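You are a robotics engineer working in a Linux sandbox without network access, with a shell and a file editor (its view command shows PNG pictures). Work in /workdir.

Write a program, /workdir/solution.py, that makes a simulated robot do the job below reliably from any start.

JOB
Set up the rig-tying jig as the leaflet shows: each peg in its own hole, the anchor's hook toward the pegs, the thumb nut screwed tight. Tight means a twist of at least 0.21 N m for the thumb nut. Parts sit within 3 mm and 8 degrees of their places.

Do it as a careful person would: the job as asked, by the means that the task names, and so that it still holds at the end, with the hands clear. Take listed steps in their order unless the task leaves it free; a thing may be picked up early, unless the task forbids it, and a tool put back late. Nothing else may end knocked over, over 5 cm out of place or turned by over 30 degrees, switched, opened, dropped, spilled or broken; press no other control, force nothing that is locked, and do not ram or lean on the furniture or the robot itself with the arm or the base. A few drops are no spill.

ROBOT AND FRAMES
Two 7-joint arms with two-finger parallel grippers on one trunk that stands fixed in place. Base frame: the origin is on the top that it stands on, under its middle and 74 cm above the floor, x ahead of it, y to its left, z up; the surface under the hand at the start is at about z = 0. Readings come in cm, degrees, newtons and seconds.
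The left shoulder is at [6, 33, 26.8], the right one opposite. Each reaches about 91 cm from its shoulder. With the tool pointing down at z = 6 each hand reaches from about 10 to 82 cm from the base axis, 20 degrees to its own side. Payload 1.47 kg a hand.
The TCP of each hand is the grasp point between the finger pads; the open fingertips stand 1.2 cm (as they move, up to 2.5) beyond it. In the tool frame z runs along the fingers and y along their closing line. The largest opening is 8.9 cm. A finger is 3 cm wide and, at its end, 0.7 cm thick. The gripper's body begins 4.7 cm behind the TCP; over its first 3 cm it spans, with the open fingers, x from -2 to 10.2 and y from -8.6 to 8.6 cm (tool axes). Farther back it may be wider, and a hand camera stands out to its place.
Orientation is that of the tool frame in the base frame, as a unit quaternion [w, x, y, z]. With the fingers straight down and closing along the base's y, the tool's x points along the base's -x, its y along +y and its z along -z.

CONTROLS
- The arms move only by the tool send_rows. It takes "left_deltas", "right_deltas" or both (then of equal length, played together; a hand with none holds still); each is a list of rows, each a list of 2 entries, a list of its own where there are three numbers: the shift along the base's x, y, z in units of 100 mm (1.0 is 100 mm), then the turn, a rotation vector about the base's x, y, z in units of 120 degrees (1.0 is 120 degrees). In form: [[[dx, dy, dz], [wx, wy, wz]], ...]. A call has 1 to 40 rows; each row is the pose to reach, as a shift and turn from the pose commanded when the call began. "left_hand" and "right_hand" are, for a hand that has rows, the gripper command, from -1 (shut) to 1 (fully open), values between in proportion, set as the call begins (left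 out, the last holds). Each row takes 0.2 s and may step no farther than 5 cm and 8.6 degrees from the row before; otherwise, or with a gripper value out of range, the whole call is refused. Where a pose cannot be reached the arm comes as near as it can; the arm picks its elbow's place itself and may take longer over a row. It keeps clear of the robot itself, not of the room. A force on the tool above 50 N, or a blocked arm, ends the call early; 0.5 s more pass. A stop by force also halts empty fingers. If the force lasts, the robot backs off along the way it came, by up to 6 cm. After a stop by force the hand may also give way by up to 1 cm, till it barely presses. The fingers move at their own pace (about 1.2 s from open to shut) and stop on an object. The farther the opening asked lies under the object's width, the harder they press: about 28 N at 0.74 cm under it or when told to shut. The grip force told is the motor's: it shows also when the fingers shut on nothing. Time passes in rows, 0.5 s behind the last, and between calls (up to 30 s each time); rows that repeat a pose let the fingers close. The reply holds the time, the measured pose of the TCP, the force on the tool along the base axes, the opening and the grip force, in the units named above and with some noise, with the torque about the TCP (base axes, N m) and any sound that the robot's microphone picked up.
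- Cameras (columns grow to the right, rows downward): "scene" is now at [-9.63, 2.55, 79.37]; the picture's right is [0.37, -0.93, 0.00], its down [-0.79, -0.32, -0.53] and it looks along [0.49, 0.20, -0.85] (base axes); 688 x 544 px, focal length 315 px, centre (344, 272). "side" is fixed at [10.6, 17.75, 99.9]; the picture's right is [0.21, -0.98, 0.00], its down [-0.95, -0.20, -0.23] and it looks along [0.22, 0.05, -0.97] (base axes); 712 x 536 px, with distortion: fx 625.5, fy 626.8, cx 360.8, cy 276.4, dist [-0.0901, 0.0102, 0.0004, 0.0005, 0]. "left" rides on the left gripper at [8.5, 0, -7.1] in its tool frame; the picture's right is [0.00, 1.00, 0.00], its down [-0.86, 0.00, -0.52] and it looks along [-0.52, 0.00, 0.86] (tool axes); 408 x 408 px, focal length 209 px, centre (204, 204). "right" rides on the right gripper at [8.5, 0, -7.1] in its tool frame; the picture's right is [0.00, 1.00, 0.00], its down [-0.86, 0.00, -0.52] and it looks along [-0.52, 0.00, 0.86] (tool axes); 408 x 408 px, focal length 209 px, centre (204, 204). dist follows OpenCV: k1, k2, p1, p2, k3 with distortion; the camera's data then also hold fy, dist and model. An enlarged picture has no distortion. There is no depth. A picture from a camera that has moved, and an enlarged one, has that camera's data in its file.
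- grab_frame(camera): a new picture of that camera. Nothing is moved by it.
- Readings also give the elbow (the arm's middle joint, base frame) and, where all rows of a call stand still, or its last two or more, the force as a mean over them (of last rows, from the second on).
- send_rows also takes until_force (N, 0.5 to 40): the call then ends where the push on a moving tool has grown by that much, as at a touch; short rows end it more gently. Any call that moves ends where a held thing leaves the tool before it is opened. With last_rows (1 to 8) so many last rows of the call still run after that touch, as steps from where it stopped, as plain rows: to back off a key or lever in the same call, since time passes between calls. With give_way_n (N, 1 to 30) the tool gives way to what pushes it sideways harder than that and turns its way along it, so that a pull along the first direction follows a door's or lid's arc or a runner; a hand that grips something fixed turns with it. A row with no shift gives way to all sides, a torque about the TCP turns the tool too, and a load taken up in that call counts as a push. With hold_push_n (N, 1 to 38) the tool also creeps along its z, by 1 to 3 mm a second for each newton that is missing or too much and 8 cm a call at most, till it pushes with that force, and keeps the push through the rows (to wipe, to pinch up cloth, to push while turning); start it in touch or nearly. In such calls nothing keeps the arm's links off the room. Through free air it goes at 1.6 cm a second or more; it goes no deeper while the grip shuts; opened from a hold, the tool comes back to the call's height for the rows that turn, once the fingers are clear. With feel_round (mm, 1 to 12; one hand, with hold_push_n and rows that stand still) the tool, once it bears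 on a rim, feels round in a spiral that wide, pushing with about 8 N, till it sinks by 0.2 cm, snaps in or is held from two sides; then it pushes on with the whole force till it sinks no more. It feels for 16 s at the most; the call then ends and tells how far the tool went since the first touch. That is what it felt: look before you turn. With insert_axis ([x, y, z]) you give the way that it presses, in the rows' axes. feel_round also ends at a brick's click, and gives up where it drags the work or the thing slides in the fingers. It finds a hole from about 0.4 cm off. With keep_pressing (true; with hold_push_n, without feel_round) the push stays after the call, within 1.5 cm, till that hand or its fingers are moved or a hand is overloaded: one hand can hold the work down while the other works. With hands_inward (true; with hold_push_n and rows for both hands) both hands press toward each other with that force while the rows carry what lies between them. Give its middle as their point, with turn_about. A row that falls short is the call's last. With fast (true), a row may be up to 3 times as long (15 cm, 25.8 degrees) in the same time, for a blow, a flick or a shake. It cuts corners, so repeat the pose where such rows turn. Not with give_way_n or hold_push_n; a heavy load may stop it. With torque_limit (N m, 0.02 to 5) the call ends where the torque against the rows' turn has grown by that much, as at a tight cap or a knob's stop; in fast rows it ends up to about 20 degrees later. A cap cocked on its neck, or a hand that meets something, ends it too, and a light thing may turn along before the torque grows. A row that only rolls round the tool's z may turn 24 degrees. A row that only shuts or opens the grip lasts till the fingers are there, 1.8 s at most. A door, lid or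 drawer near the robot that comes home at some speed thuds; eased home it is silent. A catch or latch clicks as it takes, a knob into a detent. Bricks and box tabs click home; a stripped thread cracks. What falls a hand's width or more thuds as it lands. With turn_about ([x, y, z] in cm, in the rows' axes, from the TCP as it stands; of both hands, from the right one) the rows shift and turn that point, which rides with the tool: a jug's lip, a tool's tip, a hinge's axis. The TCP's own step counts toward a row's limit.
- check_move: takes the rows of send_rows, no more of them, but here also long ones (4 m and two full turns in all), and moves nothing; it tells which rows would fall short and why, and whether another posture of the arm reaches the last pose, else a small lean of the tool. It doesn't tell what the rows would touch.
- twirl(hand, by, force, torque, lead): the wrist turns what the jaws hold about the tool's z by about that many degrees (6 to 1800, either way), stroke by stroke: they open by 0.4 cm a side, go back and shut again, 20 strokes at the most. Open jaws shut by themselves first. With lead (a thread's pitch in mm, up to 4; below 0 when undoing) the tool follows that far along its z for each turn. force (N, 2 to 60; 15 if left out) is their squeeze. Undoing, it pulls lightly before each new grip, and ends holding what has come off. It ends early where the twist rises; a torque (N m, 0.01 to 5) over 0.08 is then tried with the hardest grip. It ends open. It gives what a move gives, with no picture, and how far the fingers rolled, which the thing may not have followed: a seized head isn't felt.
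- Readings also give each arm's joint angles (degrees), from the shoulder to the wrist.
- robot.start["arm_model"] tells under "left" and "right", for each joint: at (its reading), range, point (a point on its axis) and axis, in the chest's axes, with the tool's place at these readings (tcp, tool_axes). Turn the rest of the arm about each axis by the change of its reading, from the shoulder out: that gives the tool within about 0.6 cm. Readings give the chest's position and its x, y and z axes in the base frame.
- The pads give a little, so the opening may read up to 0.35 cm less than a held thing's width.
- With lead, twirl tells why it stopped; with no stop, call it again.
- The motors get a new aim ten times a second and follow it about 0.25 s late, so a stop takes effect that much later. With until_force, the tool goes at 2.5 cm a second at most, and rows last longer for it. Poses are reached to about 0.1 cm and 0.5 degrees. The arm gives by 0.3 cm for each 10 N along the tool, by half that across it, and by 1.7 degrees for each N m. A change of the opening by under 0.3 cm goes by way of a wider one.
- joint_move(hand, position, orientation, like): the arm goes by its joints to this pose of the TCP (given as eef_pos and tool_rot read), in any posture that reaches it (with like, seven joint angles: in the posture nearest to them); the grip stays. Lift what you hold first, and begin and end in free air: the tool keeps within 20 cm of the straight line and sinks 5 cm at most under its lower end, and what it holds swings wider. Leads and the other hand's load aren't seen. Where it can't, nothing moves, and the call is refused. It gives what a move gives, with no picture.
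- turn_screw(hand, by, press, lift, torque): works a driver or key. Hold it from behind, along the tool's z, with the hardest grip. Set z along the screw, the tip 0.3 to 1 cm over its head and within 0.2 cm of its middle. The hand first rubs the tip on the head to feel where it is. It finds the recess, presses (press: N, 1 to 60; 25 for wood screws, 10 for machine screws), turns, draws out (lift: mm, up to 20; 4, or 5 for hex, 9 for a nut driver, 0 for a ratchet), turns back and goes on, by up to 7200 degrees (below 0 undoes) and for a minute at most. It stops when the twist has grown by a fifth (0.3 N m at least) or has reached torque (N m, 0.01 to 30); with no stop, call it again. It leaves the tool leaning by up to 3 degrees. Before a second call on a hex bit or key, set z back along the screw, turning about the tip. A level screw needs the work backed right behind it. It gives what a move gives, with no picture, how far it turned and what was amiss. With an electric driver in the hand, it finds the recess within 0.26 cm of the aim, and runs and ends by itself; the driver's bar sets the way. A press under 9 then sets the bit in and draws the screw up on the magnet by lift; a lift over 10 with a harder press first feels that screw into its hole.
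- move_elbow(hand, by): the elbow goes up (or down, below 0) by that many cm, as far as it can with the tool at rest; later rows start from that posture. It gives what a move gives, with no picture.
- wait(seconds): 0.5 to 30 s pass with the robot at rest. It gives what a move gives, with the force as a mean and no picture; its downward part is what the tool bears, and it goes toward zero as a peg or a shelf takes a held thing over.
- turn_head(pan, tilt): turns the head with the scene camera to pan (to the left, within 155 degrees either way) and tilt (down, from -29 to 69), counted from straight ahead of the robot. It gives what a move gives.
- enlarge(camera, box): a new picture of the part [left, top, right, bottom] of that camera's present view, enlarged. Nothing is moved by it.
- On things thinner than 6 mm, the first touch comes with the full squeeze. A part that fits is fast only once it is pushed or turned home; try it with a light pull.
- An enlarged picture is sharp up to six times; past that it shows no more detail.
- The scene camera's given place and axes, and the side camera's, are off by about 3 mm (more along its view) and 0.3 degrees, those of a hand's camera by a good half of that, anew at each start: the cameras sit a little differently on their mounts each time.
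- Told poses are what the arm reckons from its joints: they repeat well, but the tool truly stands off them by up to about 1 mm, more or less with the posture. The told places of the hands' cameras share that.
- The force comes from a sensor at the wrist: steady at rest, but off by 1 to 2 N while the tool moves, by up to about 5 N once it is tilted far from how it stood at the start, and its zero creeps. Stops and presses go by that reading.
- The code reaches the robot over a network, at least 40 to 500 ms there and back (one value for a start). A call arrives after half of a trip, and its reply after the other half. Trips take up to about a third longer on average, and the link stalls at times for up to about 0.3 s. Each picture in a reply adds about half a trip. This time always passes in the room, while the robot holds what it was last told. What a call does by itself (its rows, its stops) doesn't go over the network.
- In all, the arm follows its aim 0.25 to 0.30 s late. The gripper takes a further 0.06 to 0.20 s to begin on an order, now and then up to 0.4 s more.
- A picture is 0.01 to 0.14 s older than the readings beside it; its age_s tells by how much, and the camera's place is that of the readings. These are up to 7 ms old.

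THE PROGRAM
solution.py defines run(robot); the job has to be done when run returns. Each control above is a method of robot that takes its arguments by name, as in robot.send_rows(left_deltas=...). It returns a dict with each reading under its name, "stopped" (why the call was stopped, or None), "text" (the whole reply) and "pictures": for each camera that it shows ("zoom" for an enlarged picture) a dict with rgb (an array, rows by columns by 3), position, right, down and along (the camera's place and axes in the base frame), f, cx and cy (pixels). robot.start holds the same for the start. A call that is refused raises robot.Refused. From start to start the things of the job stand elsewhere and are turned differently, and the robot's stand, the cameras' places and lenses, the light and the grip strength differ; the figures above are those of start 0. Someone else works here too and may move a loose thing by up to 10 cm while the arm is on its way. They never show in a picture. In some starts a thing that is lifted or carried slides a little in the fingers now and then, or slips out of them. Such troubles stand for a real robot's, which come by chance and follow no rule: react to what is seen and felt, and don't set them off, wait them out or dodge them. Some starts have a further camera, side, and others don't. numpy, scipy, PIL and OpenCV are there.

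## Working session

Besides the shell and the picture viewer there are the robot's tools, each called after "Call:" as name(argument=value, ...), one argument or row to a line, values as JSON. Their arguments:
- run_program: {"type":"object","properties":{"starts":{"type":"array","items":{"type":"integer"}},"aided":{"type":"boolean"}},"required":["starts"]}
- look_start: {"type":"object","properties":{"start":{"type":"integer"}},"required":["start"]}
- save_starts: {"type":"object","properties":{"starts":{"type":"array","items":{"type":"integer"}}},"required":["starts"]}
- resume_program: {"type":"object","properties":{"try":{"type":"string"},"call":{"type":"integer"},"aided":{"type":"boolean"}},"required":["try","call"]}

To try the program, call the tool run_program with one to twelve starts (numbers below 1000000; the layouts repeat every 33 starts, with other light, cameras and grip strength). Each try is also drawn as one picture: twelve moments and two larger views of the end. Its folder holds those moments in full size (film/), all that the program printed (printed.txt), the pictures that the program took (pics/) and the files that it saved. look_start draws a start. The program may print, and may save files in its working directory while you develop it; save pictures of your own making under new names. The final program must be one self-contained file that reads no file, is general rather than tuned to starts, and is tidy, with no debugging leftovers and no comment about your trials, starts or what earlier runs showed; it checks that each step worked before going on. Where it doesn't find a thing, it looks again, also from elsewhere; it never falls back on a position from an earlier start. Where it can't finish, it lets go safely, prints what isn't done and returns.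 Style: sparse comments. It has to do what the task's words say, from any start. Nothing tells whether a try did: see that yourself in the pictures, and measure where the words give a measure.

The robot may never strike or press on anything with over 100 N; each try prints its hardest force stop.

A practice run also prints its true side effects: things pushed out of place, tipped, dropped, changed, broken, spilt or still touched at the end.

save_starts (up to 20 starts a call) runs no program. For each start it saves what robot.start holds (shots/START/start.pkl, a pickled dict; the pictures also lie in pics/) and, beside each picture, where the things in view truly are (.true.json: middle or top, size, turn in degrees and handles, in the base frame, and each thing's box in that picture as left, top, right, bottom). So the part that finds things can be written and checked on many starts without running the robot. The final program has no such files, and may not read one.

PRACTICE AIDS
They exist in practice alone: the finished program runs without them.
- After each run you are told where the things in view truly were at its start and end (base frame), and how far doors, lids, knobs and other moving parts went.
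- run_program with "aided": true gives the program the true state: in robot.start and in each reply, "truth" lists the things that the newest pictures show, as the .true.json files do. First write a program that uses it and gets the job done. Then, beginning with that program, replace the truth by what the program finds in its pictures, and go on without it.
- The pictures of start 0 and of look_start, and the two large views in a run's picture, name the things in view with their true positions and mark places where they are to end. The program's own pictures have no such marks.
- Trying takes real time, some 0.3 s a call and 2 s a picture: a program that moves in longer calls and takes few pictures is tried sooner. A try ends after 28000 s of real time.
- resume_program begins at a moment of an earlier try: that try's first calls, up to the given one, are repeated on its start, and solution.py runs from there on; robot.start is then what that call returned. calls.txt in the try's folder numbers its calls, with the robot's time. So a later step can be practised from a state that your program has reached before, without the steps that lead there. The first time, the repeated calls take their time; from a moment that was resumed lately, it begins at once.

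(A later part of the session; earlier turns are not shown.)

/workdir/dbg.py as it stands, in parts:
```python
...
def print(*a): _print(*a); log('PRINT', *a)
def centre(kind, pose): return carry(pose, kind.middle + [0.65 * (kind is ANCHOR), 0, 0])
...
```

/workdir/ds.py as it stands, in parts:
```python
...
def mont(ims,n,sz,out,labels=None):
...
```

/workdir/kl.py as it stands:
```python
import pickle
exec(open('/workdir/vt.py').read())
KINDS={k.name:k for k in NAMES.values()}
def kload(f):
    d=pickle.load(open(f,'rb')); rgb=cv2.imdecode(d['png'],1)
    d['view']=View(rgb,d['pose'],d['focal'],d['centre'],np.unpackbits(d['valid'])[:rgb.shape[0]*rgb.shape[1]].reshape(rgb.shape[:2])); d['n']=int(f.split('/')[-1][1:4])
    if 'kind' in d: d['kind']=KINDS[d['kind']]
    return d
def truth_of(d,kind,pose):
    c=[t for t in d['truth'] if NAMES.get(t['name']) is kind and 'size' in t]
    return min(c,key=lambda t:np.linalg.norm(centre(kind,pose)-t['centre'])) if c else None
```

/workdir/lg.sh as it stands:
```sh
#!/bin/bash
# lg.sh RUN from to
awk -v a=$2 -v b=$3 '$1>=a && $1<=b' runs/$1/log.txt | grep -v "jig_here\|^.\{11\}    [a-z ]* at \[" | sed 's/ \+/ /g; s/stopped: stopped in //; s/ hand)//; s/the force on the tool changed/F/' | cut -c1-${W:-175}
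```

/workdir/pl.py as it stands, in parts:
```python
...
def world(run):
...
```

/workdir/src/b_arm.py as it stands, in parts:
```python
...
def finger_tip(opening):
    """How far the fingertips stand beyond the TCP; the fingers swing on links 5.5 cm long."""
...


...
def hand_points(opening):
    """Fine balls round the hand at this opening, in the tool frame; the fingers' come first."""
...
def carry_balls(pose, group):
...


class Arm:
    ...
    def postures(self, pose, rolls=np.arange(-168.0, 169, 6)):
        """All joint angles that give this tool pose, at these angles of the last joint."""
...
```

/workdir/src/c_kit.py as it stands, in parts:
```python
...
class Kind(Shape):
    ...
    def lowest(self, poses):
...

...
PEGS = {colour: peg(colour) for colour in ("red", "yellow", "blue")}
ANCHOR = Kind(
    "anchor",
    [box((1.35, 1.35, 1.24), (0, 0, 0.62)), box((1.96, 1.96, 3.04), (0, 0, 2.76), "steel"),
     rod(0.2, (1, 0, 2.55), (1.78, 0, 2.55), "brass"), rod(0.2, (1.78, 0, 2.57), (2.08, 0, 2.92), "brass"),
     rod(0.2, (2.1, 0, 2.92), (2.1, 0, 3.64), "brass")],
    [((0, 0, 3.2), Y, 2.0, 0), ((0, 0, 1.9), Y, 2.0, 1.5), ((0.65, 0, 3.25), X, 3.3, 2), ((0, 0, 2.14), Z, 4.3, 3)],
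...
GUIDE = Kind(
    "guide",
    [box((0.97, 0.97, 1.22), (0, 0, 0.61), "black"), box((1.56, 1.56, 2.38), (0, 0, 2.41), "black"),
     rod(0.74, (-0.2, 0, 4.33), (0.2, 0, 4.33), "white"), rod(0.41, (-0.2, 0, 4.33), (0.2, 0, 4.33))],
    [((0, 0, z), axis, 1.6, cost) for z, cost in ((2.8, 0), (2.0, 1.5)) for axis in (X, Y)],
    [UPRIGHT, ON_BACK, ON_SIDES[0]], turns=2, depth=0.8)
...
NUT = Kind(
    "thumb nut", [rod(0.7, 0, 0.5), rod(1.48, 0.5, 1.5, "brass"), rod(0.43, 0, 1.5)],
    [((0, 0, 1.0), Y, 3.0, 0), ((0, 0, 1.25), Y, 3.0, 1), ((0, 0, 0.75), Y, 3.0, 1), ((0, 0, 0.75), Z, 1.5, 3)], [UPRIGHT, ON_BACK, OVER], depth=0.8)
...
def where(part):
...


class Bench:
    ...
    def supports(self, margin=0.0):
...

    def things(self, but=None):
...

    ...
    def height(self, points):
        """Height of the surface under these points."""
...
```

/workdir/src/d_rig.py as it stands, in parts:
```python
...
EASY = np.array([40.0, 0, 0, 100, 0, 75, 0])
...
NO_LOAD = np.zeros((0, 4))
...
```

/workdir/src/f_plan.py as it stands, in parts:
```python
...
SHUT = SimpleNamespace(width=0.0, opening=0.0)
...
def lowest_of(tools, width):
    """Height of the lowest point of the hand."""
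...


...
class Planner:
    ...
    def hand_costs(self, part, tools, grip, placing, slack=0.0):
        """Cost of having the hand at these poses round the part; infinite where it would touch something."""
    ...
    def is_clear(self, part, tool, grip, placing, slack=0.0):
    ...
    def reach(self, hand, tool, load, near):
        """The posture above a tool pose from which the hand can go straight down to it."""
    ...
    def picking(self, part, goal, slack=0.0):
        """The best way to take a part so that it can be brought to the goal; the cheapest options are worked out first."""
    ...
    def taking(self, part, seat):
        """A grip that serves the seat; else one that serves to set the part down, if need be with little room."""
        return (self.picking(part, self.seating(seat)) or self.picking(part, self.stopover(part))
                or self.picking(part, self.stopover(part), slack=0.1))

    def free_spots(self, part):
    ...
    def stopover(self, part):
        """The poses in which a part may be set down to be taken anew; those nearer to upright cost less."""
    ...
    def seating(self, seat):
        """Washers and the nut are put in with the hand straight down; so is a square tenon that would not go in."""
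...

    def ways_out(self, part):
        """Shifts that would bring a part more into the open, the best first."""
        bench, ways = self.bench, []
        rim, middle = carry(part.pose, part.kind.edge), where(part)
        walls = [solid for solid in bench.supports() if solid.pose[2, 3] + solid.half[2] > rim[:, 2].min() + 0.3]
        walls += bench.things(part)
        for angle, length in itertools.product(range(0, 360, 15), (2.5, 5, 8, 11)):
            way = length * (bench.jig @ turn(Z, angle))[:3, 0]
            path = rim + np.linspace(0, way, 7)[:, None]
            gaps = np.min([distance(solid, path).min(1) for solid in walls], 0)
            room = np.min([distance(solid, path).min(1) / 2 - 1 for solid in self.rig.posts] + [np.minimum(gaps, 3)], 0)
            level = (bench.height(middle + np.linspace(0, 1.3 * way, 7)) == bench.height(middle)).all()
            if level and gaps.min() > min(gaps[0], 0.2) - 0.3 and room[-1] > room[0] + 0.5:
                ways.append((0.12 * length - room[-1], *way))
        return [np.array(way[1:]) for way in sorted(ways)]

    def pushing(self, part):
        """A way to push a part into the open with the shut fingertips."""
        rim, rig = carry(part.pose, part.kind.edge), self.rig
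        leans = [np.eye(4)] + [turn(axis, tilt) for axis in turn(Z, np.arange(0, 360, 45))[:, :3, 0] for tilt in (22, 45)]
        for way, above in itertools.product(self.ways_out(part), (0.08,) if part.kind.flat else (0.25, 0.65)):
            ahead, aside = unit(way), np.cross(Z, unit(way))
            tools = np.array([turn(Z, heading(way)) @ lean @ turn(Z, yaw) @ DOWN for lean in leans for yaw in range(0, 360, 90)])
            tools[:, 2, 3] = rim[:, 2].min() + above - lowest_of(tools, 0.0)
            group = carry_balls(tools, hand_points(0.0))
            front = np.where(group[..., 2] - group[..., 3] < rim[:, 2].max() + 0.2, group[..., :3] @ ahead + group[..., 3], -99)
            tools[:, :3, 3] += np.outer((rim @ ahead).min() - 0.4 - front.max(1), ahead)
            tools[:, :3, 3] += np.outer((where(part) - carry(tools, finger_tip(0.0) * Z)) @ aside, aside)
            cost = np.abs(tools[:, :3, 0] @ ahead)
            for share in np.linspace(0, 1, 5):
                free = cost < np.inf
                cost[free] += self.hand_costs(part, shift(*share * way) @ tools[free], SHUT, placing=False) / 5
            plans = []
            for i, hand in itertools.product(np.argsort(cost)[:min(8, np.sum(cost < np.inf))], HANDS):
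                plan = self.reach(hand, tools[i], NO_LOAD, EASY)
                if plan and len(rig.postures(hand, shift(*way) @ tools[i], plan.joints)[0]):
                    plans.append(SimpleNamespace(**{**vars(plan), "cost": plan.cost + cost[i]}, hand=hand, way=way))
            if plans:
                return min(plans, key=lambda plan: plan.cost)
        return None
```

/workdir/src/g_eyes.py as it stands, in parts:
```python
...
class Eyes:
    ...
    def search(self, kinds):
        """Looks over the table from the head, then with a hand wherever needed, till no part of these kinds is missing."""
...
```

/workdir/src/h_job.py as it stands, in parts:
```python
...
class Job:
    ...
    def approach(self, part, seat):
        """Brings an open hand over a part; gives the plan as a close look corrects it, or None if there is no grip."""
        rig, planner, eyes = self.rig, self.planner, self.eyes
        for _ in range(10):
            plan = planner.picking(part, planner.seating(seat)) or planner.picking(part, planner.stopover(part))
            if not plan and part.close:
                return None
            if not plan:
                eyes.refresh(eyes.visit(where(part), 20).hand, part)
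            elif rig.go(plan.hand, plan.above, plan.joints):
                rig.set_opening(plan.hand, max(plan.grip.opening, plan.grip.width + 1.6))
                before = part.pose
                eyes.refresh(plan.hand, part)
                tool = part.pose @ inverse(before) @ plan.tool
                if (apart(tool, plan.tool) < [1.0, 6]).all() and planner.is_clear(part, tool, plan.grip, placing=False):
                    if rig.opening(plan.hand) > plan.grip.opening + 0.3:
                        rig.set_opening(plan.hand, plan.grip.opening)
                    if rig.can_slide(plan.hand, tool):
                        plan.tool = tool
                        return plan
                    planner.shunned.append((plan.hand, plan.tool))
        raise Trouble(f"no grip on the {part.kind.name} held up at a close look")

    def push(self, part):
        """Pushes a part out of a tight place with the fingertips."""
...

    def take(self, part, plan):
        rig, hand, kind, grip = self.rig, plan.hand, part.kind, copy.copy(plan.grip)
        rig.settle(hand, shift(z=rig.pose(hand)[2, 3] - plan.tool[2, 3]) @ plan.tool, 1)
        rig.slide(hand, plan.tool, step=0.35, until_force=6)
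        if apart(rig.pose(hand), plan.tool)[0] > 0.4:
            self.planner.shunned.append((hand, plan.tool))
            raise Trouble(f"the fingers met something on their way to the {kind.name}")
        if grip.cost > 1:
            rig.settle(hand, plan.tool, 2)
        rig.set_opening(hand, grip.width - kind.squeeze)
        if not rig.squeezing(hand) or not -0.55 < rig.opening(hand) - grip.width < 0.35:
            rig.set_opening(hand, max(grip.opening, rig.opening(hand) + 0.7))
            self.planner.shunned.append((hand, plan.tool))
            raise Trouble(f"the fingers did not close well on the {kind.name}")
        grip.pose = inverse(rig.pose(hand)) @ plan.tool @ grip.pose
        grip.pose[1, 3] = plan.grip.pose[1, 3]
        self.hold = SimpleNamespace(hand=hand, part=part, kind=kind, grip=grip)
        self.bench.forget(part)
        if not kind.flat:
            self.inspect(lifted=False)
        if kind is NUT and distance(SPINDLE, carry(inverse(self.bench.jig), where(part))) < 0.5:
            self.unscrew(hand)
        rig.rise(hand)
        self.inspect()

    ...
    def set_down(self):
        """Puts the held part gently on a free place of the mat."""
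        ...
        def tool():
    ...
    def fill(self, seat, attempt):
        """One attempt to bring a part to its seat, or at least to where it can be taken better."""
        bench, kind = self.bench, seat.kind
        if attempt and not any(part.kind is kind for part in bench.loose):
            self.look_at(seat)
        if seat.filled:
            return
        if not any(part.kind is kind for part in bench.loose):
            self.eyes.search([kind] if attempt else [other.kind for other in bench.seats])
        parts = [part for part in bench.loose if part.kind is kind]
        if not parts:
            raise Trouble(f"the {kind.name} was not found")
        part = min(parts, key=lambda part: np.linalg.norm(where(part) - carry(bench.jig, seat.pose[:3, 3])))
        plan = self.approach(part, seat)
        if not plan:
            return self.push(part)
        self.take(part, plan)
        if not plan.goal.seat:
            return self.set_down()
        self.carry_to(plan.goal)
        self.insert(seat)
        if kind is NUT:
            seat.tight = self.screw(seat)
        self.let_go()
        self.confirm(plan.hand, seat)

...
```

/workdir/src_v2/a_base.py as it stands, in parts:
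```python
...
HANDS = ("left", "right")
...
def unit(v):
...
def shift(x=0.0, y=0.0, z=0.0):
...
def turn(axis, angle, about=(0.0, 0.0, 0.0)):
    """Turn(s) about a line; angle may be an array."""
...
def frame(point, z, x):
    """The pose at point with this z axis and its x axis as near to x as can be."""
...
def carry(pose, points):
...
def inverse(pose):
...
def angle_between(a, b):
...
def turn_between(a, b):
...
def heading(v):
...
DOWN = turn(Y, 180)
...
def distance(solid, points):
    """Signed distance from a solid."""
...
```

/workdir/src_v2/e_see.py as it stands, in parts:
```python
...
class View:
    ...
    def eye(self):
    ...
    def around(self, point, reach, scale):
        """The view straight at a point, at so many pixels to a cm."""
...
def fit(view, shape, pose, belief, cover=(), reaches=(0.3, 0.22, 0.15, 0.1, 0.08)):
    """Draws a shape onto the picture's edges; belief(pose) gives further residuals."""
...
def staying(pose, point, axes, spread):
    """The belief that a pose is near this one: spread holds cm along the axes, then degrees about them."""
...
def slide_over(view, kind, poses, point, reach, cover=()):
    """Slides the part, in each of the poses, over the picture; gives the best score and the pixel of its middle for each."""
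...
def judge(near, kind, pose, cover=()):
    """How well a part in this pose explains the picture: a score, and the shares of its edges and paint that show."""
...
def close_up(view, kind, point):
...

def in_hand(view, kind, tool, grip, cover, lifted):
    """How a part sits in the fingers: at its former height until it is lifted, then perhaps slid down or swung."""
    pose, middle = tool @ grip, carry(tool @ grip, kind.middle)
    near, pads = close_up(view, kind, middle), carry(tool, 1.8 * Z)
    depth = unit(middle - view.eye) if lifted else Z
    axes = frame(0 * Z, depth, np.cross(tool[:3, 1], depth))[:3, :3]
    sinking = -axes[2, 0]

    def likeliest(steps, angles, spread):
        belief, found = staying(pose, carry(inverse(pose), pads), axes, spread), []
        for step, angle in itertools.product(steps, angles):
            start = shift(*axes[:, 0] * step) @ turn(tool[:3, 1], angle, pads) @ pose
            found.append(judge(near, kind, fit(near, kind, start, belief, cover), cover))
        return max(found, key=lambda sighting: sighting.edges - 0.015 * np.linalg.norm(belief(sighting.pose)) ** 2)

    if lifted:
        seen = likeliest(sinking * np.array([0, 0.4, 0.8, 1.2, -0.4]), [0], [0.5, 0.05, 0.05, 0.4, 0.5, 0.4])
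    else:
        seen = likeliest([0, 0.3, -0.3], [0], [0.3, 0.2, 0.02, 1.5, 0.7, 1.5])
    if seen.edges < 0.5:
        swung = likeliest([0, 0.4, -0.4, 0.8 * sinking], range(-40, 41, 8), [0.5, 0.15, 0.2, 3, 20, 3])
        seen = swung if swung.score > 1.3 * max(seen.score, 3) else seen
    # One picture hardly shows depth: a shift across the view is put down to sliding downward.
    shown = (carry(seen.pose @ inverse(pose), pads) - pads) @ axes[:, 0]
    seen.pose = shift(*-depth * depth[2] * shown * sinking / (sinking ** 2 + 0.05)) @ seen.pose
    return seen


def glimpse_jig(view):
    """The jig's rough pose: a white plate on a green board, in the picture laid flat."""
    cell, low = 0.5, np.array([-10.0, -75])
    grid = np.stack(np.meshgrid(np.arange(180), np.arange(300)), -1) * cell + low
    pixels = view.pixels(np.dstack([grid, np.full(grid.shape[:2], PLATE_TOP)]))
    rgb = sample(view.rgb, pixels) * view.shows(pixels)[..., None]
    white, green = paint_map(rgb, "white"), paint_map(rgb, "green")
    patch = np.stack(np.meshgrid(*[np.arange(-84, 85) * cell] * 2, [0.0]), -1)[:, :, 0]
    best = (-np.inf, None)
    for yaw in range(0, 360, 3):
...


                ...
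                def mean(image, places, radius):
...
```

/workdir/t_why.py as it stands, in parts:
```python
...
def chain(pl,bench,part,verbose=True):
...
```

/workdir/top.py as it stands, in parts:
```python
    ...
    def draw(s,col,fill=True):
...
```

```bash
cd /workdir && python - <<'EOF'
p='src/f_plan.py'; s=open(p).read()
s=s.replace('''        return (self.picking(part, self.seating(seat)) or self.picking(part, self.stopover(part))
                or self.picking(part, self.stopover(part), slack=0.1))
''','''        return (seat and self.picking(part, self.seating(seat)) or self.picking(part, self.stopover(part))
                or self.picking(part, self.stopover(part), slack=0.1))
''')
i=s.index("    def ways_out(self, part):")
s=s[:i]+'''    def ways_out(self, part):
        """Shifts that would bring a part more into the open, the best first."""
        bench, ways = self.bench, []
        rim, middle = carry(part.pose, part.kind.edge), where(part)
        walls = [solid for solid in bench.supports() if solid.pose[2, 3] + solid.half[2] > rim[:, 2].min() + 0.3]
        walls += bench.things(part)
        for angle, length in itertools.product(range(0, 360, 15), (2.0, 3.5, 6.0, 9.0)):
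            ahead = (bench.jig @ turn(Z, angle))[:3, 0]
            path = rim + np.linspace(0, length * ahead, 7)[:, None]
            gaps = np.min([distance(solid, path) for solid in walls], 0)
            room = np.minimum(gaps, 3).mean(1) + np.min([distance(post, path).mean(1) / 2 for post in self.rig.posts], 0).clip(max=4)
            level = (bench.height(middle + np.linspace(0, (length + 1) * ahead, 9)) == bench.height(middle)).all()
            if level and gaps.min() > min(gaps[0].min(), 0.2) - 0.3 and room[-1] > room[0] + 0.15:
                ways.append((0.1 * length - room[-1], *length * ahead))
        return [np.array(way[1:]) for way in sorted(ways)]

    def pushing(self, part):
        """A way to push a part into the open with the shut fingertips."""
        rim, rig = carry(part.pose, part.kind.edge), self.rig
        low, high = rim[:, 2].min(), rim[:, 2].max()
        leans = [np.eye(4)] + [turn(axis, tilt) for axis in turn(Z, np.arange(0, 360, 45))[:, :3, 0] for tilt in (22, 45)]
        attitudes = np.array([lean @ turn(Z, yaw) @ DOWN for lean in leans for yaw in range(0, 360, 45)])
        heights = (0.08,) if part.kind.flat else (0.25, 0.7)
        for way, above, offset in itertools.product(self.ways_out(part), heights, (0, 0.5, -0.5)):
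            ahead, aside = unit(way), np.cross(Z, unit(way))
            tools = turn(Z, heading(way)) @ attitudes
            tools[:, 2, 3] = low + above - lowest_of(tools, 0.0)
            group = carry_balls(tools, hand_points(0.0))
            front = np.where(group[..., 2] - group[..., 3] < high + 0.2, group[..., :3] @ ahead + group[..., 3], -99)
            tools[:, :3, 3] += np.outer((rim @ ahead).min() - 0.4 - front.max(1), ahead)
            tools[:, :3, 3] += np.outer((where(part) - carry(tools, finger_tip(0.0) * Z)) @ aside + offset, aside)
            cost = 2 * np.abs(tools[:, :3, 0] @ ahead)
            for share in np.linspace(0, 1, 5):
                free = cost < np.inf
                cost[free] += self.hand_costs(part, shift(*share * way) @ tools[free], SHUT, placing=False) / 5
            plans = []
            for i, hand in itertools.product(np.argsort(cost)[:min(12, np.sum(cost < np.inf))], HANDS):
                plan = self.reach(hand, tools[i], NO_LOAD, EASY)
                if plan and len(rig.postures(hand, shift(*way) @ tools[i], plan.joints)[0]):
                    plans.append(SimpleNamespace(**{**vars(plan), "cost": plan.cost + cost[i]}, hand=hand, way=way))
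            if plans:
                return min(plans, key=lambda plan: plan.cost)
        return None
'''
open(p,'w').write(s)
EOF
cat > t_syn2.py <<'EOF'
import sys
seed=int(sys.argv[1]); N=int(sys.argv[2]); __name__='x'
exec(open('/workdir/t_why.py').read())
rng=np.random.default_rng(seed)
n=0
while n<N:
    bench,rig,eyes,pl=world(['012_start9','012_start2','014_start15'][n%3]); bench.loose=[]
    kind=[PEGS['red'],PEGS['red'],PEGS['red'],ANCHOR,ANCHOR,GUIDE,NUT][rng.integers(7)]; ri=rng.integers(len(kind.rests)); ri=1 if rng.random()<.5 else ri
    pose=turn(Z,rng.uniform(0,360))@kind.rests[ri]
    p=np.array([rng.uniform(9,42),rng.uniform(15,50),0]); pose[:3,3]=p-pose[:3,:3]@kind.middle; pose[2,3]+=bench.height(p)-kind.lowest(pose)
    rim=carry(pose,kind.edge); lvl=bench.height(p)
    walls=[s for s in bench.supports() if s.pose[2,3]+s.half[2]>lvl+.3]+bench.things()
    g=min(distance(s,rim).min() for s in walls); gp=np.hypot(*(rim[:,:2]-[6,33]).T).min()
    if g<0 or gp<6.6 or lvl>3 or not (g<0.25 or gp<9.5) or (gp<9.5 and rng.random()<.6): continue
    part=SimpleNamespace(kind=kind,pose=pose); bench.loose=[part]; n+=1
    print(n%3,kind.name,ri,p[:2],carry(inverse(bench.jig),p)[:2],'%.0f'%heading(pose[:3,2]),chain(pl,bench,part),flush=True)
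EOF
timeout 560 python t_syn2.py 1 22 > v/s1.txt & timeout 560 python t_syn2.py 2 22 > v/s2.txt; wait; cat v/s1.txt v/s2.txt | cut -c1-230
```

```text
1 anchor 0 [32.93 37.89] [-35.01   2.8 ] 0 l c3.5 t0>0 w2.0/3.6 a0.0 d1.20 g9.9 SEAT 2s
2 thumb nut 0 [39.12 33.03] [-9.91  8.92] 0 l c4.2 t15>15 w3.0/4.6 a0.7 d0.80 g9.3 z1+0.00 | l c2.0 t0>0 w3.0/4.6 a0.0 d0.80 g9.4 SEAT 6s
0 red peg 0 [34.17 39.83] [-31.74   3.97] 0 l c2.7 t0>0 w1.4/3.0 a0.0 d1.50 g9.3 SEAT 6s
1 red peg 1 [19.56 39.28] [-36.42 -10.57] 78 l c9.4 t45>45 w1.4/3.0 a1.0 d0.35 g8.3 SEAT 3s
2 red peg 1 [22.46 31.97] [-8.84 -7.74] 84 r c8.4 t16>0 w4.5/6.1 a1.0 d0.50 g4.8 z0+0.00 | r c8.5 t30>60 w1.4/3.0 a1.0 d0.50 g9.7 SEAT 6s
0 red peg 0 [13.31 26.43] [-18.34 -16.89] 0 r c8.1 t30>30 w1.4/3.0 a-1.0 d0.50 g4.5 SEAT 3s
1 anchor 3 [15.81 30.2 ] [-27.36 -14.34] -91 push left t45 [ 0.02 -9.    0.  ] | r c10.3 t45>45 w3.3/4.9 a-0.7 d0.50 g8.5 SEAT 6s
2 anchor 0 [18.02 27.01] [ -3.88 -12.17] 0 l c5.3 t30>30 w2.0/3.6 a0.0 d1.20 g7.1 SEAT 2s
0 thumb nut 1 [37.66 26.68] [-18.59   7.45] -164 r c14.3 t15>0 w3.0/4.6 a-0.7 d0.80 g8.9 z0+0.00 | l c9.2 t30>60 w3.0/4.6 a-0.3 d0.35 g9.0 z1+0.25 | l c2.0 t0>0 w3.0/4.6 a0.0 d0.80 g9.5 SEAT 9s
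1 anchor 4 [13.56 41.26] [-38.42 -16.57] 28 l c39.7 t30>30 w2.0/3.6 a-0.7 d0.80 g5.2 z-1+0.00 | r c19.9 t45>45 w2.0/3.6 a0.7 d0.80 g9.0 z0+0.25 | l c8.6 t45>45 w2.0/3.6 a-0.7 d0.50 g9.6 SEAT 9s
2 guide 2 [21.23 39.84] [-16.71  -8.97] -140 l c19.3 t0>0 w1.6/3.2 a0.3 d0.50 g2.9 z0+-0.00 | r c8.8 t60>30 w1.6/3.2 a-1.0 d0.35 g9.2 SEAT 4s
0 thumb nut 1 [22.43 20.19] [-12.1   -7.78] 130 r c16.4 t0>0 w1.5/3.1 a1.0 d0.80 g8.0 z0+0.00 | l c8.7 t30>60 w3.0/4.6 a-0.7 d0.35 g9.5 z1+0.00 | l c2.0 t0>0 w3.0/4.6 a0.0 d0.80 g9.3 SEAT 12s
1 guide 0 [32.77 23.  ] [-20.12   2.61] 0 r c2.4 t0>0 w1.6/3.2 a-0.3 d0.80 g9.3 SEAT 1s
2 anchor 1 [38.96 25.55] [-2.44  8.77] 35 l c7.6 t45>45 w2.0/3.6 a1.0 d0.80 g8.9 z1+0.00 | l c3.4 t0>0 w2.0/3.6 a0.0 d1.20 g9.2 SEAT 7s
0 guide 0 [22.88 25.44] [-17.35  -7.32] 0 r c3.1 t0>0 w1.6/3.2 a0.7 d0.80 g4.6 SEAT 1s
1 red peg 1 [21.51 19.75] [-16.9   -8.66] -146 r c9.2 t30>60 w1.4/3.0 a1.0 d0.50 g7.2 SEAT 4s
2 red peg 1 [14.37 40.83] [-17.69 -15.83] 20 l c10.2 t45>45 w1.4/3.0 a-1.0 d0.50 g3.8 SEAT 3s
0 anchor 5 [39.61 32.4 ] [-24.31   9.4 ] -2 l c5.2 t13>45 w2.0/3.6 a-0.3 d1.20 g9.3 SEAT 1s
1 anchor 1 [21.34 35.22] [-32.37  -8.81] 70 l c9.1 t45>45 w2.0/3.6 a-0.7 d0.50 g7.8 SEAT 1s
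2 red peg 1 [22.51 22.19] [ 0.94 -7.68] -82 SLACK r c7.5 t1>0 w4.5/6.1 a1.0 d0.50 g7.7 z0+0.00 | l c8.8 t30>60 w1.4/3.0 a1.0 d0.50 g9.9 SEAT 11s
0 red peg 0 [38.56 42.81] [-34.71   8.36] 0 l c2.4 t0>0 w1.4/3.0 a0.0 d1.50 g9.3 SEAT 4s
1 guide 2 [15.97 37.9 ] [-35.05 -14.17] 39 l c10.6 t60>30 w1.6/3.2 a-1.0 d0.35 g5.2 SEAT 0s
1 red peg 1 [31.09 29.8 ] [-26.92   0.93] -24 r c9.1 t60>30 w1.4/3.0 a-1.0 d0.35 g8.7 SEAT 5s
2 red peg 1 [21.92 21.55] [ 1.58 -8.27] 66 r c11.8 t30>30 w1.4/2.1 a1.0 d0.50 g6.5 z0+0.00 | r c8.5 t30>60 w1.4/3.0 a1.0 d0.50 g9.7 SEAT 8s
0 anchor 5 [22.44 21.87] [-13.78  -7.77] -84 SLACK r c7.6 t2>60 w2.0/3.6 a1.0 d0.35 g7.5 z1+0.00 | r c2.4 t0>0 w2.0/3.6 a0.0 d1.20 g9.9 SEAT 7s
1 red peg 1 [21.89 34.91] [-32.05  -8.25] -125 r c8.3 t0>0 w4.5/6.1 a0.0 d0.50 g3.6 z0+0.00 | l c8.5 t45>45 w1.4/3.0 a-1.0 d0.50 g9.5 SEAT 9s
2 guide 2 [17.43 20.74] [  2.4  -12.76] -119 SLACK l c11.5 t45>45 w1.6/2.3 a1.0 d0.35 g7.5 z1+0.00 | r c1.7 t0>0 w1.6/3.2 a0.0 d0.80 g9.3 SEAT 6s
0 red peg 1 [15.7  34.13] [-26.04 -14.5 ] 30 SLACK l c19.3 t30>30 w1.4/2.1 a0.7 d0.35 g4.6 z0+0.00 | l c8.7 t30>60 w1.4/3.0 a1.0 d0.50 g9.7 SEAT 11s
1 red peg 1 [36.76 39.22] [-36.34   6.63] -47 l c6.7 t0>0 w1.4/3.0 a0.3 d0.50 g9.8 z0+0.00 | l c8.9 t30>60 w1.4/3.0 a1.0 d0.50 g9.3 SEAT 6s
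2 red peg 1 [38.8  28.93] [-5.81  8.6 ] 130 push right t22 [ 1.55 -5.8   0.  ] | l c10.5 t30>60 w1.4/3.0 a1.0 d0.50 g9.4 SEAT 9s
0 anchor 4 [13.39 39.04] [-30.96 -16.81] -147 l c24.0 t45>45 w2.0/3.6 a-1.0 d0.35 g4.5 z0+-0.00 | l c8.7 t30>60 w2.0/3.6 a0.3 d0.35 g9.7 SEAT 4s
1 red peg 1 [17.38 32.26] [-29.41 -12.77] -132 push right t45 [-0.02  9.    0.  ] | l c9.4 t30>30 w1.4/3.0 a1.0 d0.35 g5.6 z0+0.00 | l c8.7 t30>60 w1.4/3.0 a1.0 d0.50 g9.7 SEAT 14s
2 thumb nut 2 [13.96 30.83] [ -7.69 -16.24] -131 NONE 9s
0 anchor 1 [39.58 30.04] [-21.95   9.38] -132 r c12.9 t45>45 w2.0/2.7 a-1.0 d0.50 g9.0 z1+0.25 | r c2.8 t0>0 w2.0/3.6 a0.0 d1.20 g9.9 SEAT 6s
1 red peg 1 [39.49 30.55] [-27.66   9.34] 33 l c8.3 t45>45 w1.4/3.0 a1.0 d0.50 g9.0 SEAT 3s
2 red peg 0 [18.37 40.81] [-17.67 -11.83] 0 r c4.7 t30>30 w1.4/3.0 a0.0 d1.50 g4.7 SEAT 8s
0 red peg 0 [13.6  34.45] [-26.36 -16.6 ] 0 push left t45 [ 1.   -1.73  0.  ] | push right t45 [ 0.91 -3.38  0.  ] | r c8.0 t30>30 w1.4/3.0 a-1.0 d0.50 g4.1 SEAT 29s
1 red peg 2 [19.09 22.45] [-19.6  -11.07] -139 r c11.5 t30>60 w1.4/3.0 a-1.0 d0.35 g8.8 z0+0.00 | r c8.7 t30>60 w1.4/3.0 a1.0 d0.50 g9.9 SEAT 10s
2 red peg 1 [15.14 28.13] [ -5.   -15.06] 156 push right t45 [-0.01 -9.    0.  ] | r c4.1 t0>0 w1.4/3.0 a0.0 d0.50 g4.7 z0+0.00 | r c8.5 t30>60 w1.4/3.0 a1.0 d0.50 g9.9 SEAT 12s
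0 red peg 2 [18.45 40.95] [-32.86 -11.75] -3 r c11.8 t30>60 w1.4/3.0 a-1.0 d0.35 g4.1 z0+0.00 | l c8.7 t30>60 w1.4/3.0 a1.0 d0.50 g9.7 SEAT 9s
1 red peg 1 [16.73 36.34] [-33.49 -13.41] -39 push left t45 [2.31 8.7  0.  ] | r c8.7 t45>45 w1.4/3.0 a-1.0 d0.50 g7.0 SEAT 9s
2 red peg 0 [10.1 40.8] [-17.66 -20.11] 0 push left t45 [ 5.79 -1.56  0.  ] | l c6.3 t30>30 w1.4/3.0 a-0.3 d1.20 g5.7 SEAT 17s
0 red peg 0 [26.67 42.74] [-34.65  -3.53] 0 r c4.0 t15>15 w1.4/3.0 a0.3 d1.50 g7.8 SEAT 10s
1 guide 1 [31.5  36.13] [-33.25   1.36] 42 l c9.8 t60>30 w1.6/3.2 a-1.0 d0.35 g8.9 SEAT 0s
```

```bash
cd /workdir && python - <<'EOF'
p='src/h_job.py'; s=open(p).read()
s=s.replace("plan = planner.picking(part, planner.seating(seat)) or planner.picking(part, planner.stopover(part))","plan = planner.taking(part, seat)")
s=s.replace("planner.is_clear(part, tool, plan.grip, placing=False):","planner.is_clear(part, tool, plan.grip, False, plan.slack):")
s=s.replace('''    def take(self, part, plan):''','''    def make_room(self, part):
        """Sets aside a loose part that may be in the fingers' way, or else pushes the part itself into the open."""
        for other in self.bench.loose:
            plan = other is not part and np.linalg.norm(where(other) - where(part)) < 6.5 and self.approach(other, None)
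            if plan:
                self.take(other, plan)
                return self.set_down()
        self.push(part)

    def take(self, part, plan):''')
s=s.replace("            return self.push(part)\n        self.take(part, plan)","            return self.make_room(part)\n        self.take(part, plan)")
s=s.replace("        part = min(parts, key=lambda part: np.linalg.norm(where(part) - carry(bench.jig, seat.pose[:3, 3])))","        part = min(parts, key=lambda part: np.linalg.norm(where(part) - carry(bench.jig, seat.pose[:3, 3])) - 50 * part.pose[2, 2])")
open(p,'w').write(s)
EOF
W=200 ./lg.sh 014_start10 1 70; cat t_slip.py sm.py
```

```text
 23 41 cal left [ 0.15 -0.08 0.02] [ 0.04 0.01 -0.02] jig [30.17 3.08 0. ] -90.06
 38 72 cal right [ 0.01 -0.01 -0.36] [-0.04 0.01 0. ] jig [30.06 3.02 -0. ] -90.22
 42 80 FILL anchor 0
 48 80 spot 12.2s #1 eye [-9.16 0. 79.04] missing []
 48 80 plan 1s anchor right cost 1.9 tilt 0 -> 0 w 2.0/3.6 aside 0.00 gc 0.0 gap 8.8 tcp [48.31 2.67 5.74] z1
 52 103 refresh anchor at [49.01 2.64 3.34] tilt 0 yaw -7 ERR [-0.09 0.04 -0.06] (tilt 0 yaw -6.0) sc 10.8 e 0.81 p 0.62 #2
 57 113 closed anchor moved [-0. -0.01 0. ] [ 0.1 -0.4 0.4] at [49.01 2.64 3.35] tilt 1 yaw -7 ERR [-0.09 0.04 -0.05] (tilt 0 yaw -7.0) sc 8.0 e 0.67 p 0.69 #3
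 59 115 in_hand anchor moved [-0.01 0.04 -0.22] [-0. 0. 0.] at [49.01 2.65 12.22] tilt 1 yaw -7 ERR [0.01 0.05 2.12] (tilt 18 yaw -7.0) sc 1.9 e 0.40 p 0.43 #4
 59 115 PRINT Trying again: the anchor does not sit in the fingers as it should.
 61 118 in_hand anchor moved [0.04 0.01 0.79] [ 0. 0.1 -0. ] at [46.15 2.93 11.12] tilt 0 yaw -0 ERR [ 0.05 -0.07 1.12] (tilt 18 yaw 0.0) sc 2.6 e 0.44 p 0.42 #5
 63 122 TROUBLE in send_rows a part slipped out of the fingers
 65 124 FILL anchor 1
 68 128 check anchor home False lift 0.60 at [30.73 18.82 4.7 ] tilt 0 yaw -0 ERR [-16.67 15.82 2.4 ] (tilt 57 yaw 0.0) sc -1.9 e 0.23 p 0.32 #6
import sys
exec(open('/workdir/kl.py').read())
for run in sys.argv[1:]:
    ref=None
    for f in sorted(glob.glob(f'/workdir/runs/{run}/k*hand.pkl')):
        d=pickle.load(open(f,'rb')); kind=KINDS[d['kind']]; n=int(f.split('/')[-1][1:4])
        t=truth_of(d,kind,d['tool']@d['grip'])
        if t is None: continue
        loc=carry(inverse(d['tool']),np.array(t['centre']))
        if not d['lifted']: ref=loc; prev=loc; continue
        if np.linalg.norm(loc-prev)>0.17: print(run,n,kind.name,'tool-frame',loc-prev,'world',d['tool'][:3,:3]@(loc-prev),'tilt',t['tilt'],'tooltilt %.0f'%tilt_of(d['tool']))
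        prev=loc
import sys,glob,cv2,ds
run=glob.glob(f'/workdir/runs/{sys.argv[1]}*')[0]; ims=[];L=[]
for a in sys.argv[2:]:
    lo,_,hi=a.partition('-')
    for n in range(int(lo),int(hi or lo)+1):
        for f in glob.glob(f'{run}/s{n:03d}_*.jpg'): ims.append(cv2.imread(f)[...,::-1]); L.append(f.split('/')[-1][1:-4])
ds.mont(ims,min(6,len(ims)),240,'v/a.png',L)
```

```bash
cd /workdir && cat t_hand.py; python - <<'EOF'
p='src/e_see.py'; s=open(p).read()
i=s.index("def in_hand("); j=s.index("def glimpse_jig(")
s=s[:i]+'''def in_hand(view, kind, tool, grip, cover, lifted):
    """How a part sits in the fingers: at its former height until it is lifted, then perhaps slid down or swung."""
    pose, middle = tool @ grip, carry(tool @ grip, kind.middle)
    near, pads, closing = close_up(view, kind, middle), carry(tool, 1.8 * Z), tool[:3, 1]
    depth = unit(middle - view.eye) if lifted else Z
    axes = frame(0 * Z, depth, np.cross(closing, depth))[:3, :3]
    sinking = -axes[2, 0]

    def fitted(believed, spread, step=0.0):
        belief = staying(believed, carry(inverse(believed), pads), axes, spread)
        seen = judge(near, kind, fit(near, kind, shift(*axes[:, 0] * step) @ believed, belief, cover), cover)
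        seen.merit = seen.edges - 0.015 * np.linalg.norm(belief(seen.pose)) ** 2
        # One picture hardly shows depth: a shift across the view is put down to sliding downward.
        shown = (carry(seen.pose @ inverse(believed), pads) - pads) @ axes[:, 0]
        seen.pose = shift(*-depth * depth[2] * shown * sinking / (sinking ** 2 + 0.05)) @ seen.pose
        return seen

    if lifted:
        found = [fitted(pose, [0.5, 0.05, 0.05, 0.4, 0.5, 0.4], sinking * step) for step in (0, 0.4, 0.8, 1.2, -0.4)]
    else:
        found = [fitted(pose, [0.3, 0.2, 0.02, 1.5, 0.7, 1.5], step) for step in (0, 0.3, -0.3)]
    seen = max(found, key=lambda sighting: sighting.merit)
    if seen.edges > 0.55:
        return seen
    slides = np.outer(np.arange(0, 2.9 if lifted else 0.1, 0.35), closing * closing[2] - Z)
    poses = np.vstack([shift(*slide) @ turn(closing, np.arange(-60, 61, 6), pads) @ pose for slide in slides])
    scores, _ = slide_over(view, kind, poses, middle, 0.3, cover)
    found = [fitted(start, [0.3, 0.15, 0.1, 3, 6, 3]) for start in poses[np.argsort(-scores)[:6]]]
    slipped = max(found, key=lambda sighting: sighting.score)
    return slipped if slipped.score > 1.3 * max(seen.score, 3) else seen


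'''+s[j:]
open(p,'w').write(s)
EOF
grep -h "in_hand\|closed" runs/01[0-9]_start*/log.txt | awk '{for(i=1;i<=NF;i++) if($i=="e") e=$(i+1); if(e<0.56) c++; n++} END{print c,n}'
cat > t_hand2.py <<'EOF'
import sys,re
exec(open('/workdir/kl.py').read())
for lg in sorted(glob.glob('/workdir/runs/01[0-9]_start*/log.txt')):
    for l in open(lg):
        m=re.search(r'(in_hand|closed) .* e ([\d.]+) p .*#(\d+)',l)
        if not m or float(m[2])>0.56: continue
        f=lg.replace('log.txt','k%03d_hand.pkl'%int(m[3]))
        if not os.path.exists(f): continue
        d=kload(f); k=d['kind']; t0=time.time()
        r=in_hand(d['view'],k,d['tool'],d['grip'],d['cover'],d['lifted']); t=truth_of(d,k,r.pose); g=inverse(d['tool'])@r.pose
        print(lg.split('/')[-2],m[3],k.name,d['lifted'],'was',m[2],'now e %.2f sc %.1f'%(r.edges,r.score),'moved',carry(g,k.middle)-carry(d['grip'],k.middle),turn_between(d['grip'],g).round(),t and ('ERR',centre(k,r.pose)-t['centre'],round(angle_between(r.pose[:3,2],Z)),t['tilt']),'%.1fs'%(time.time()-t0))
EOF
python t_hand2.py | cut -c1-200
```

```text
import sys
exec(open('/workdir/kl.py').read())
run=glob.glob(f'runs/{sys.argv[1]}*')[0]; first=True
for f in sorted(glob.glob(run+'/k*')):
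    if 'hand' not in f: first=True; continue
    d=kload(f); k=d['kind']
    if first: grip=d['grip']; print()
    t0=time.time(); r=in_hand(d['view'],k,d['tool'],grip,d['cover'],not first); g=inverse(d['tool'])@r.pose
    t=truth_of(d,k,r.pose)
    mv=carry(g,k.middle)-carry(grip,k.middle)
    if first: print(k.name,d['n'],'first',mv,turn_between(grip,g).round(1),'%.2f'%r.edges,'ERR',centre(k,r.pose)-t['centre'],'\n    ',end=''); grip=g
    else: print('%d[%.2f %.2f %.2f|%.1f e%.2f]'%(d['n'],*mv,turn_between(grip,g)[1],r.edges),end=' ')
    first=False
25 770Traceback (most recent call last):
  File "/workdir/t_hand2.py", line 10, in <module>
    r=in_hand(d['view'],k,d['tool'],d['grip'],d['cover'],d['lifted']); t=truth_of(d,k,r.pose); g=inverse(d['tool'])@r.pose
                                                         ~^^^^^^^^^^
KeyError: 'lifted'
```

```bash
cd /workdir && grep -n "def make_room\|def taking\|slides = " src/*.py && sed -i "s/d=kload(f); k=d\['kind'\]; t0=time.time()/d=kload(f); k=d['kind']; t0=time.time(); d['lifted']=m[1]=='in_hand'/" t_hand2.py && python t_hand2.py | cut -c1-200
```

```text
src/e_see.py:306:    slides = np.outer(np.arange(0, 2.9 if lifted else 0.1, 0.35), closing * closing[2] - Z)
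src/f_plan.py:134:    def taking(self, part, seat):
src/h_job.py:75:    def make_room(self, part):
011_start6 14 guide True was 0.42 now e 0.75 sc 5.1 moved [-0.   -0.    0.02] [ 0. -0.  0.] ('ERR', array([-0.17, -0.07, -0.07]), 0, 1) 0.1s
011_start6 15 guide True was 0.46 now e 0.45 sc 4.2 moved [-0.02  0.04 -0.02] [ 0. -0.  0.] ('ERR', array([-0.15, -0.43,  0.75]), 0, 36) 0.2s
011_start6 16 guide True was 0.42 now e 0.49 sc 6.1 moved [-0.02 -0.05 -0.02] [2. 0. 0.] ('ERR', array([-0.12, -0.38,  0.82]), 1, 36) 0.2s
011_start6 17 guide True was 0.50 now e 0.51 sc 5.4 moved [0.01 0.02 0.02] [ 0. -0.  0.] ('ERR', array([-0.17, -0.29,  0.79]), 0, 37) 0.2s
011_start6 18 guide True was 0.45 now e 0.50 sc 4.5 moved [-0.02  0.    0.06] [-3.  6. -0.] ('ERR', array([-0.19, -0.19,  0.7 ]), 6, 36) 0.2s
011_start6 19 guide True was 0.46 now e 0.57 sc 2.9 moved [0.25 0.04 1.23] [ 0.  0. -0.] ('ERR', array([-0.03,  0.13, -0.27]), 1, 9) 0.1s
011_start6 20 guide True was 0.41 now e 0.43 sc 4.1 moved [-0.11  0.03 -0.06] [0. 5. 2.] ('ERR', array([-0.07,  0.02,  0.94]), 6, 22) 0.2s
011_start6 21 guide True was 0.47 now e 0.46 sc 5.5 moved [ 0.35  0.02 -0.14] [  1. -16.  -1.] ('ERR', array([-0.07, -0.61,  1.27]), 21, 24) 0.2s
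011_start6 22 guide True was 0.45 now e 0.52 sc 5.2 moved [-0.6   0.03  2.73] [-1. 37. -0.] ('ERR', array([-0.15,  1.3 , -1.02]), 36, 3) 0.2s
011_start6 23 guide True was 0.44 now e 0.48 sc 0.7 moved [ 0.57 -0.    1.02] [-0.  0.  0.] ('ERR', array([-0.11, -0.23, -0.26]), 2, 23) 0.2s
011_start6 24 guide True was 0.47 now e 0.45 sc 5.6 moved [ 0.13  0.02 -0.03] [ 1. -5.  0.] ('ERR', array([-0.01,  0.05,  1.38]), 6, 2) 0.2s
011_start6 25 guide True was 0.46 now e 0.51 sc -0.2 moved [0.67 0.   0.98] [ 0. -0. -0.] ('ERR', array([-0.1 , -0.43, -0.23]), 2, 17) 0.2s
012_start19 9 anchor True was 0.52 now e 0.64 sc 9.3 moved [-0.11 -0.11 -0.06] [ 1. -2.  0.] ('ERR', array([ 0.22, -0.03, -0.03]), 2, 0) 0.3s
012_start5 19 anchor True was 0.55 now e 0.62 sc 6.3 moved [-0.01 -0.04 -0.14] [ 0.  0. -0.] ('ERR', array([-0.  , -0.01,  0.16]), 0, 1) 0.1s
012_start5 20 anchor True was 0.56 now e 0.70 sc 7.3 moved [-0.01 -0.01 -0.22] [ 0.  0. -0.] ('ERR', array([0.04, 0.  , 0.17]), 0, 1) 0.1s
014_start10 4 anchor True was 0.40 now e 0.58 sc 6.3 moved [ 0.47 -0.    1.76] [ 0. 59.  0.] ('ERR', array([-0.77,  0.09, -0.42]), 58, 18) 0.3s
014_start10 5 anchor True was 0.44 now e 0.49 sc 4.8 moved [0.34 0.04 1.68] [ 0. 51. -0.] ('ERR', array([-0.5 , -0.03, -0.27]), 50, 18) 0.3s
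014_start10 47 anchor False was 0.55 now e 0.57 sc 7.6 moved [-0.03  0.01 -0.01] [-0. -0.  0.] ('ERR', array([-0.65,  0.08,  0.9 ]), 70, 57) 0.1s
014_start10 48 anchor True was 0.55 now e 0.55 sc 6.5 moved [ 0.03  0.   -0.11] [-0.  0.  0.] ('ERR', array([-0.64,  0.08,  0.95]), 69, 57) 0.1s
014_start10 49 anchor True was 0.54 now e 0.48 sc 2.9 moved [-0.15  0.04 -0.16] [0. 0. 0.] ('ERR', array([-0.13, -1.  , -0.07]), 0, 12) 0.3s
014_start10 50 anchor True was 0.48 now e 0.53 sc 4.1 moved [0.01 0.02 0.04] [ 2. -0. -0.] ('ERR', array([-0.11, -0.9 , -0.07]), 2, 1) 0.3s
014_start10 51 anchor True was 0.56 now e 0.57 sc 5.3 moved [0.01 0.   0.03] [ 0. -0. -0.] ('ERR', array([-0.08, -0.9 , -0.01]), 0, 1) 0.1s
014_start18 33 blue peg False was 0.37 now e 0.39 sc -0.0 moved [ 0.04  0.04 -0.04] [ 0. -0.  0.] ('ERR', array([0.05, 0.13, 0.  ]), 90, 90) 0.1s
014_start2 79 spool True was 0.51 now e 0.78 sc 26.3 moved [0.1  0.   0.15] [-0. 12.  0.] ('ERR', array([-0.14, -0.31, -0.3 ]), 12, 6) 0.7s
014_start2 80 spool True was 0.51 now e 0.78 sc 26.5 moved [-0.   -0.02 -0.1 ] [-0.  6.  0.] ('ERR', array([-0.11, -0.21, -0.09]), 6, 6) 0.7s
014_start8 6 anchor False was 0.51 now e 0.50 sc 8.1 moved [0.01 0.05 0.02] [ 0.  0. -0.] ('ERR', array([-0.09, -0.03,  0.15]), 95, 90) 0.2s
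014_start8 7 anchor True was 0.55 now e 0.55 sc 9.4 moved [-0.06 -0.02  0.03] [ 0.  0. -0.] ('ERR', array([-0.02, -0.05,  0.12]), 95, 90) 0.1s
```

```bash
cd /workdir && cat > t_h3.py <<'EOF'
import sys
exec(open('/workdir/kl.py').read())
ims=[];L=[]
for a in sys.argv[1:]:
    run,n=a.split(','); d=kload('runs/%s/k%03d_hand.pkl'%(run,int(n))); k=d['kind']
    r=in_hand(d['view'],k,d['tool'],d['grip'],d['cover'],d.get('lifted',True)); p=d['tool']@d['grip']
    v=d['view'].around(carry(p,k.middle),4.2,40); ims.append((255*(v.rgb/255.)**.75).astype('u1')); L.append(a)
    ims.append(draw(d['view'],k,r.pose,d['cover'],carry(p,k.middle),4.2,336)); L.append('%.2f %.1f'%(r.edges,r.score))
ds.mont(ims,4,336,'v/a.png',L)
EOF
python t_h3.py 014_start10,3 014_start10,4 014_start10,5 011_start6,15 011_start6,21 014_start18,33
```

```text
(no output)
```

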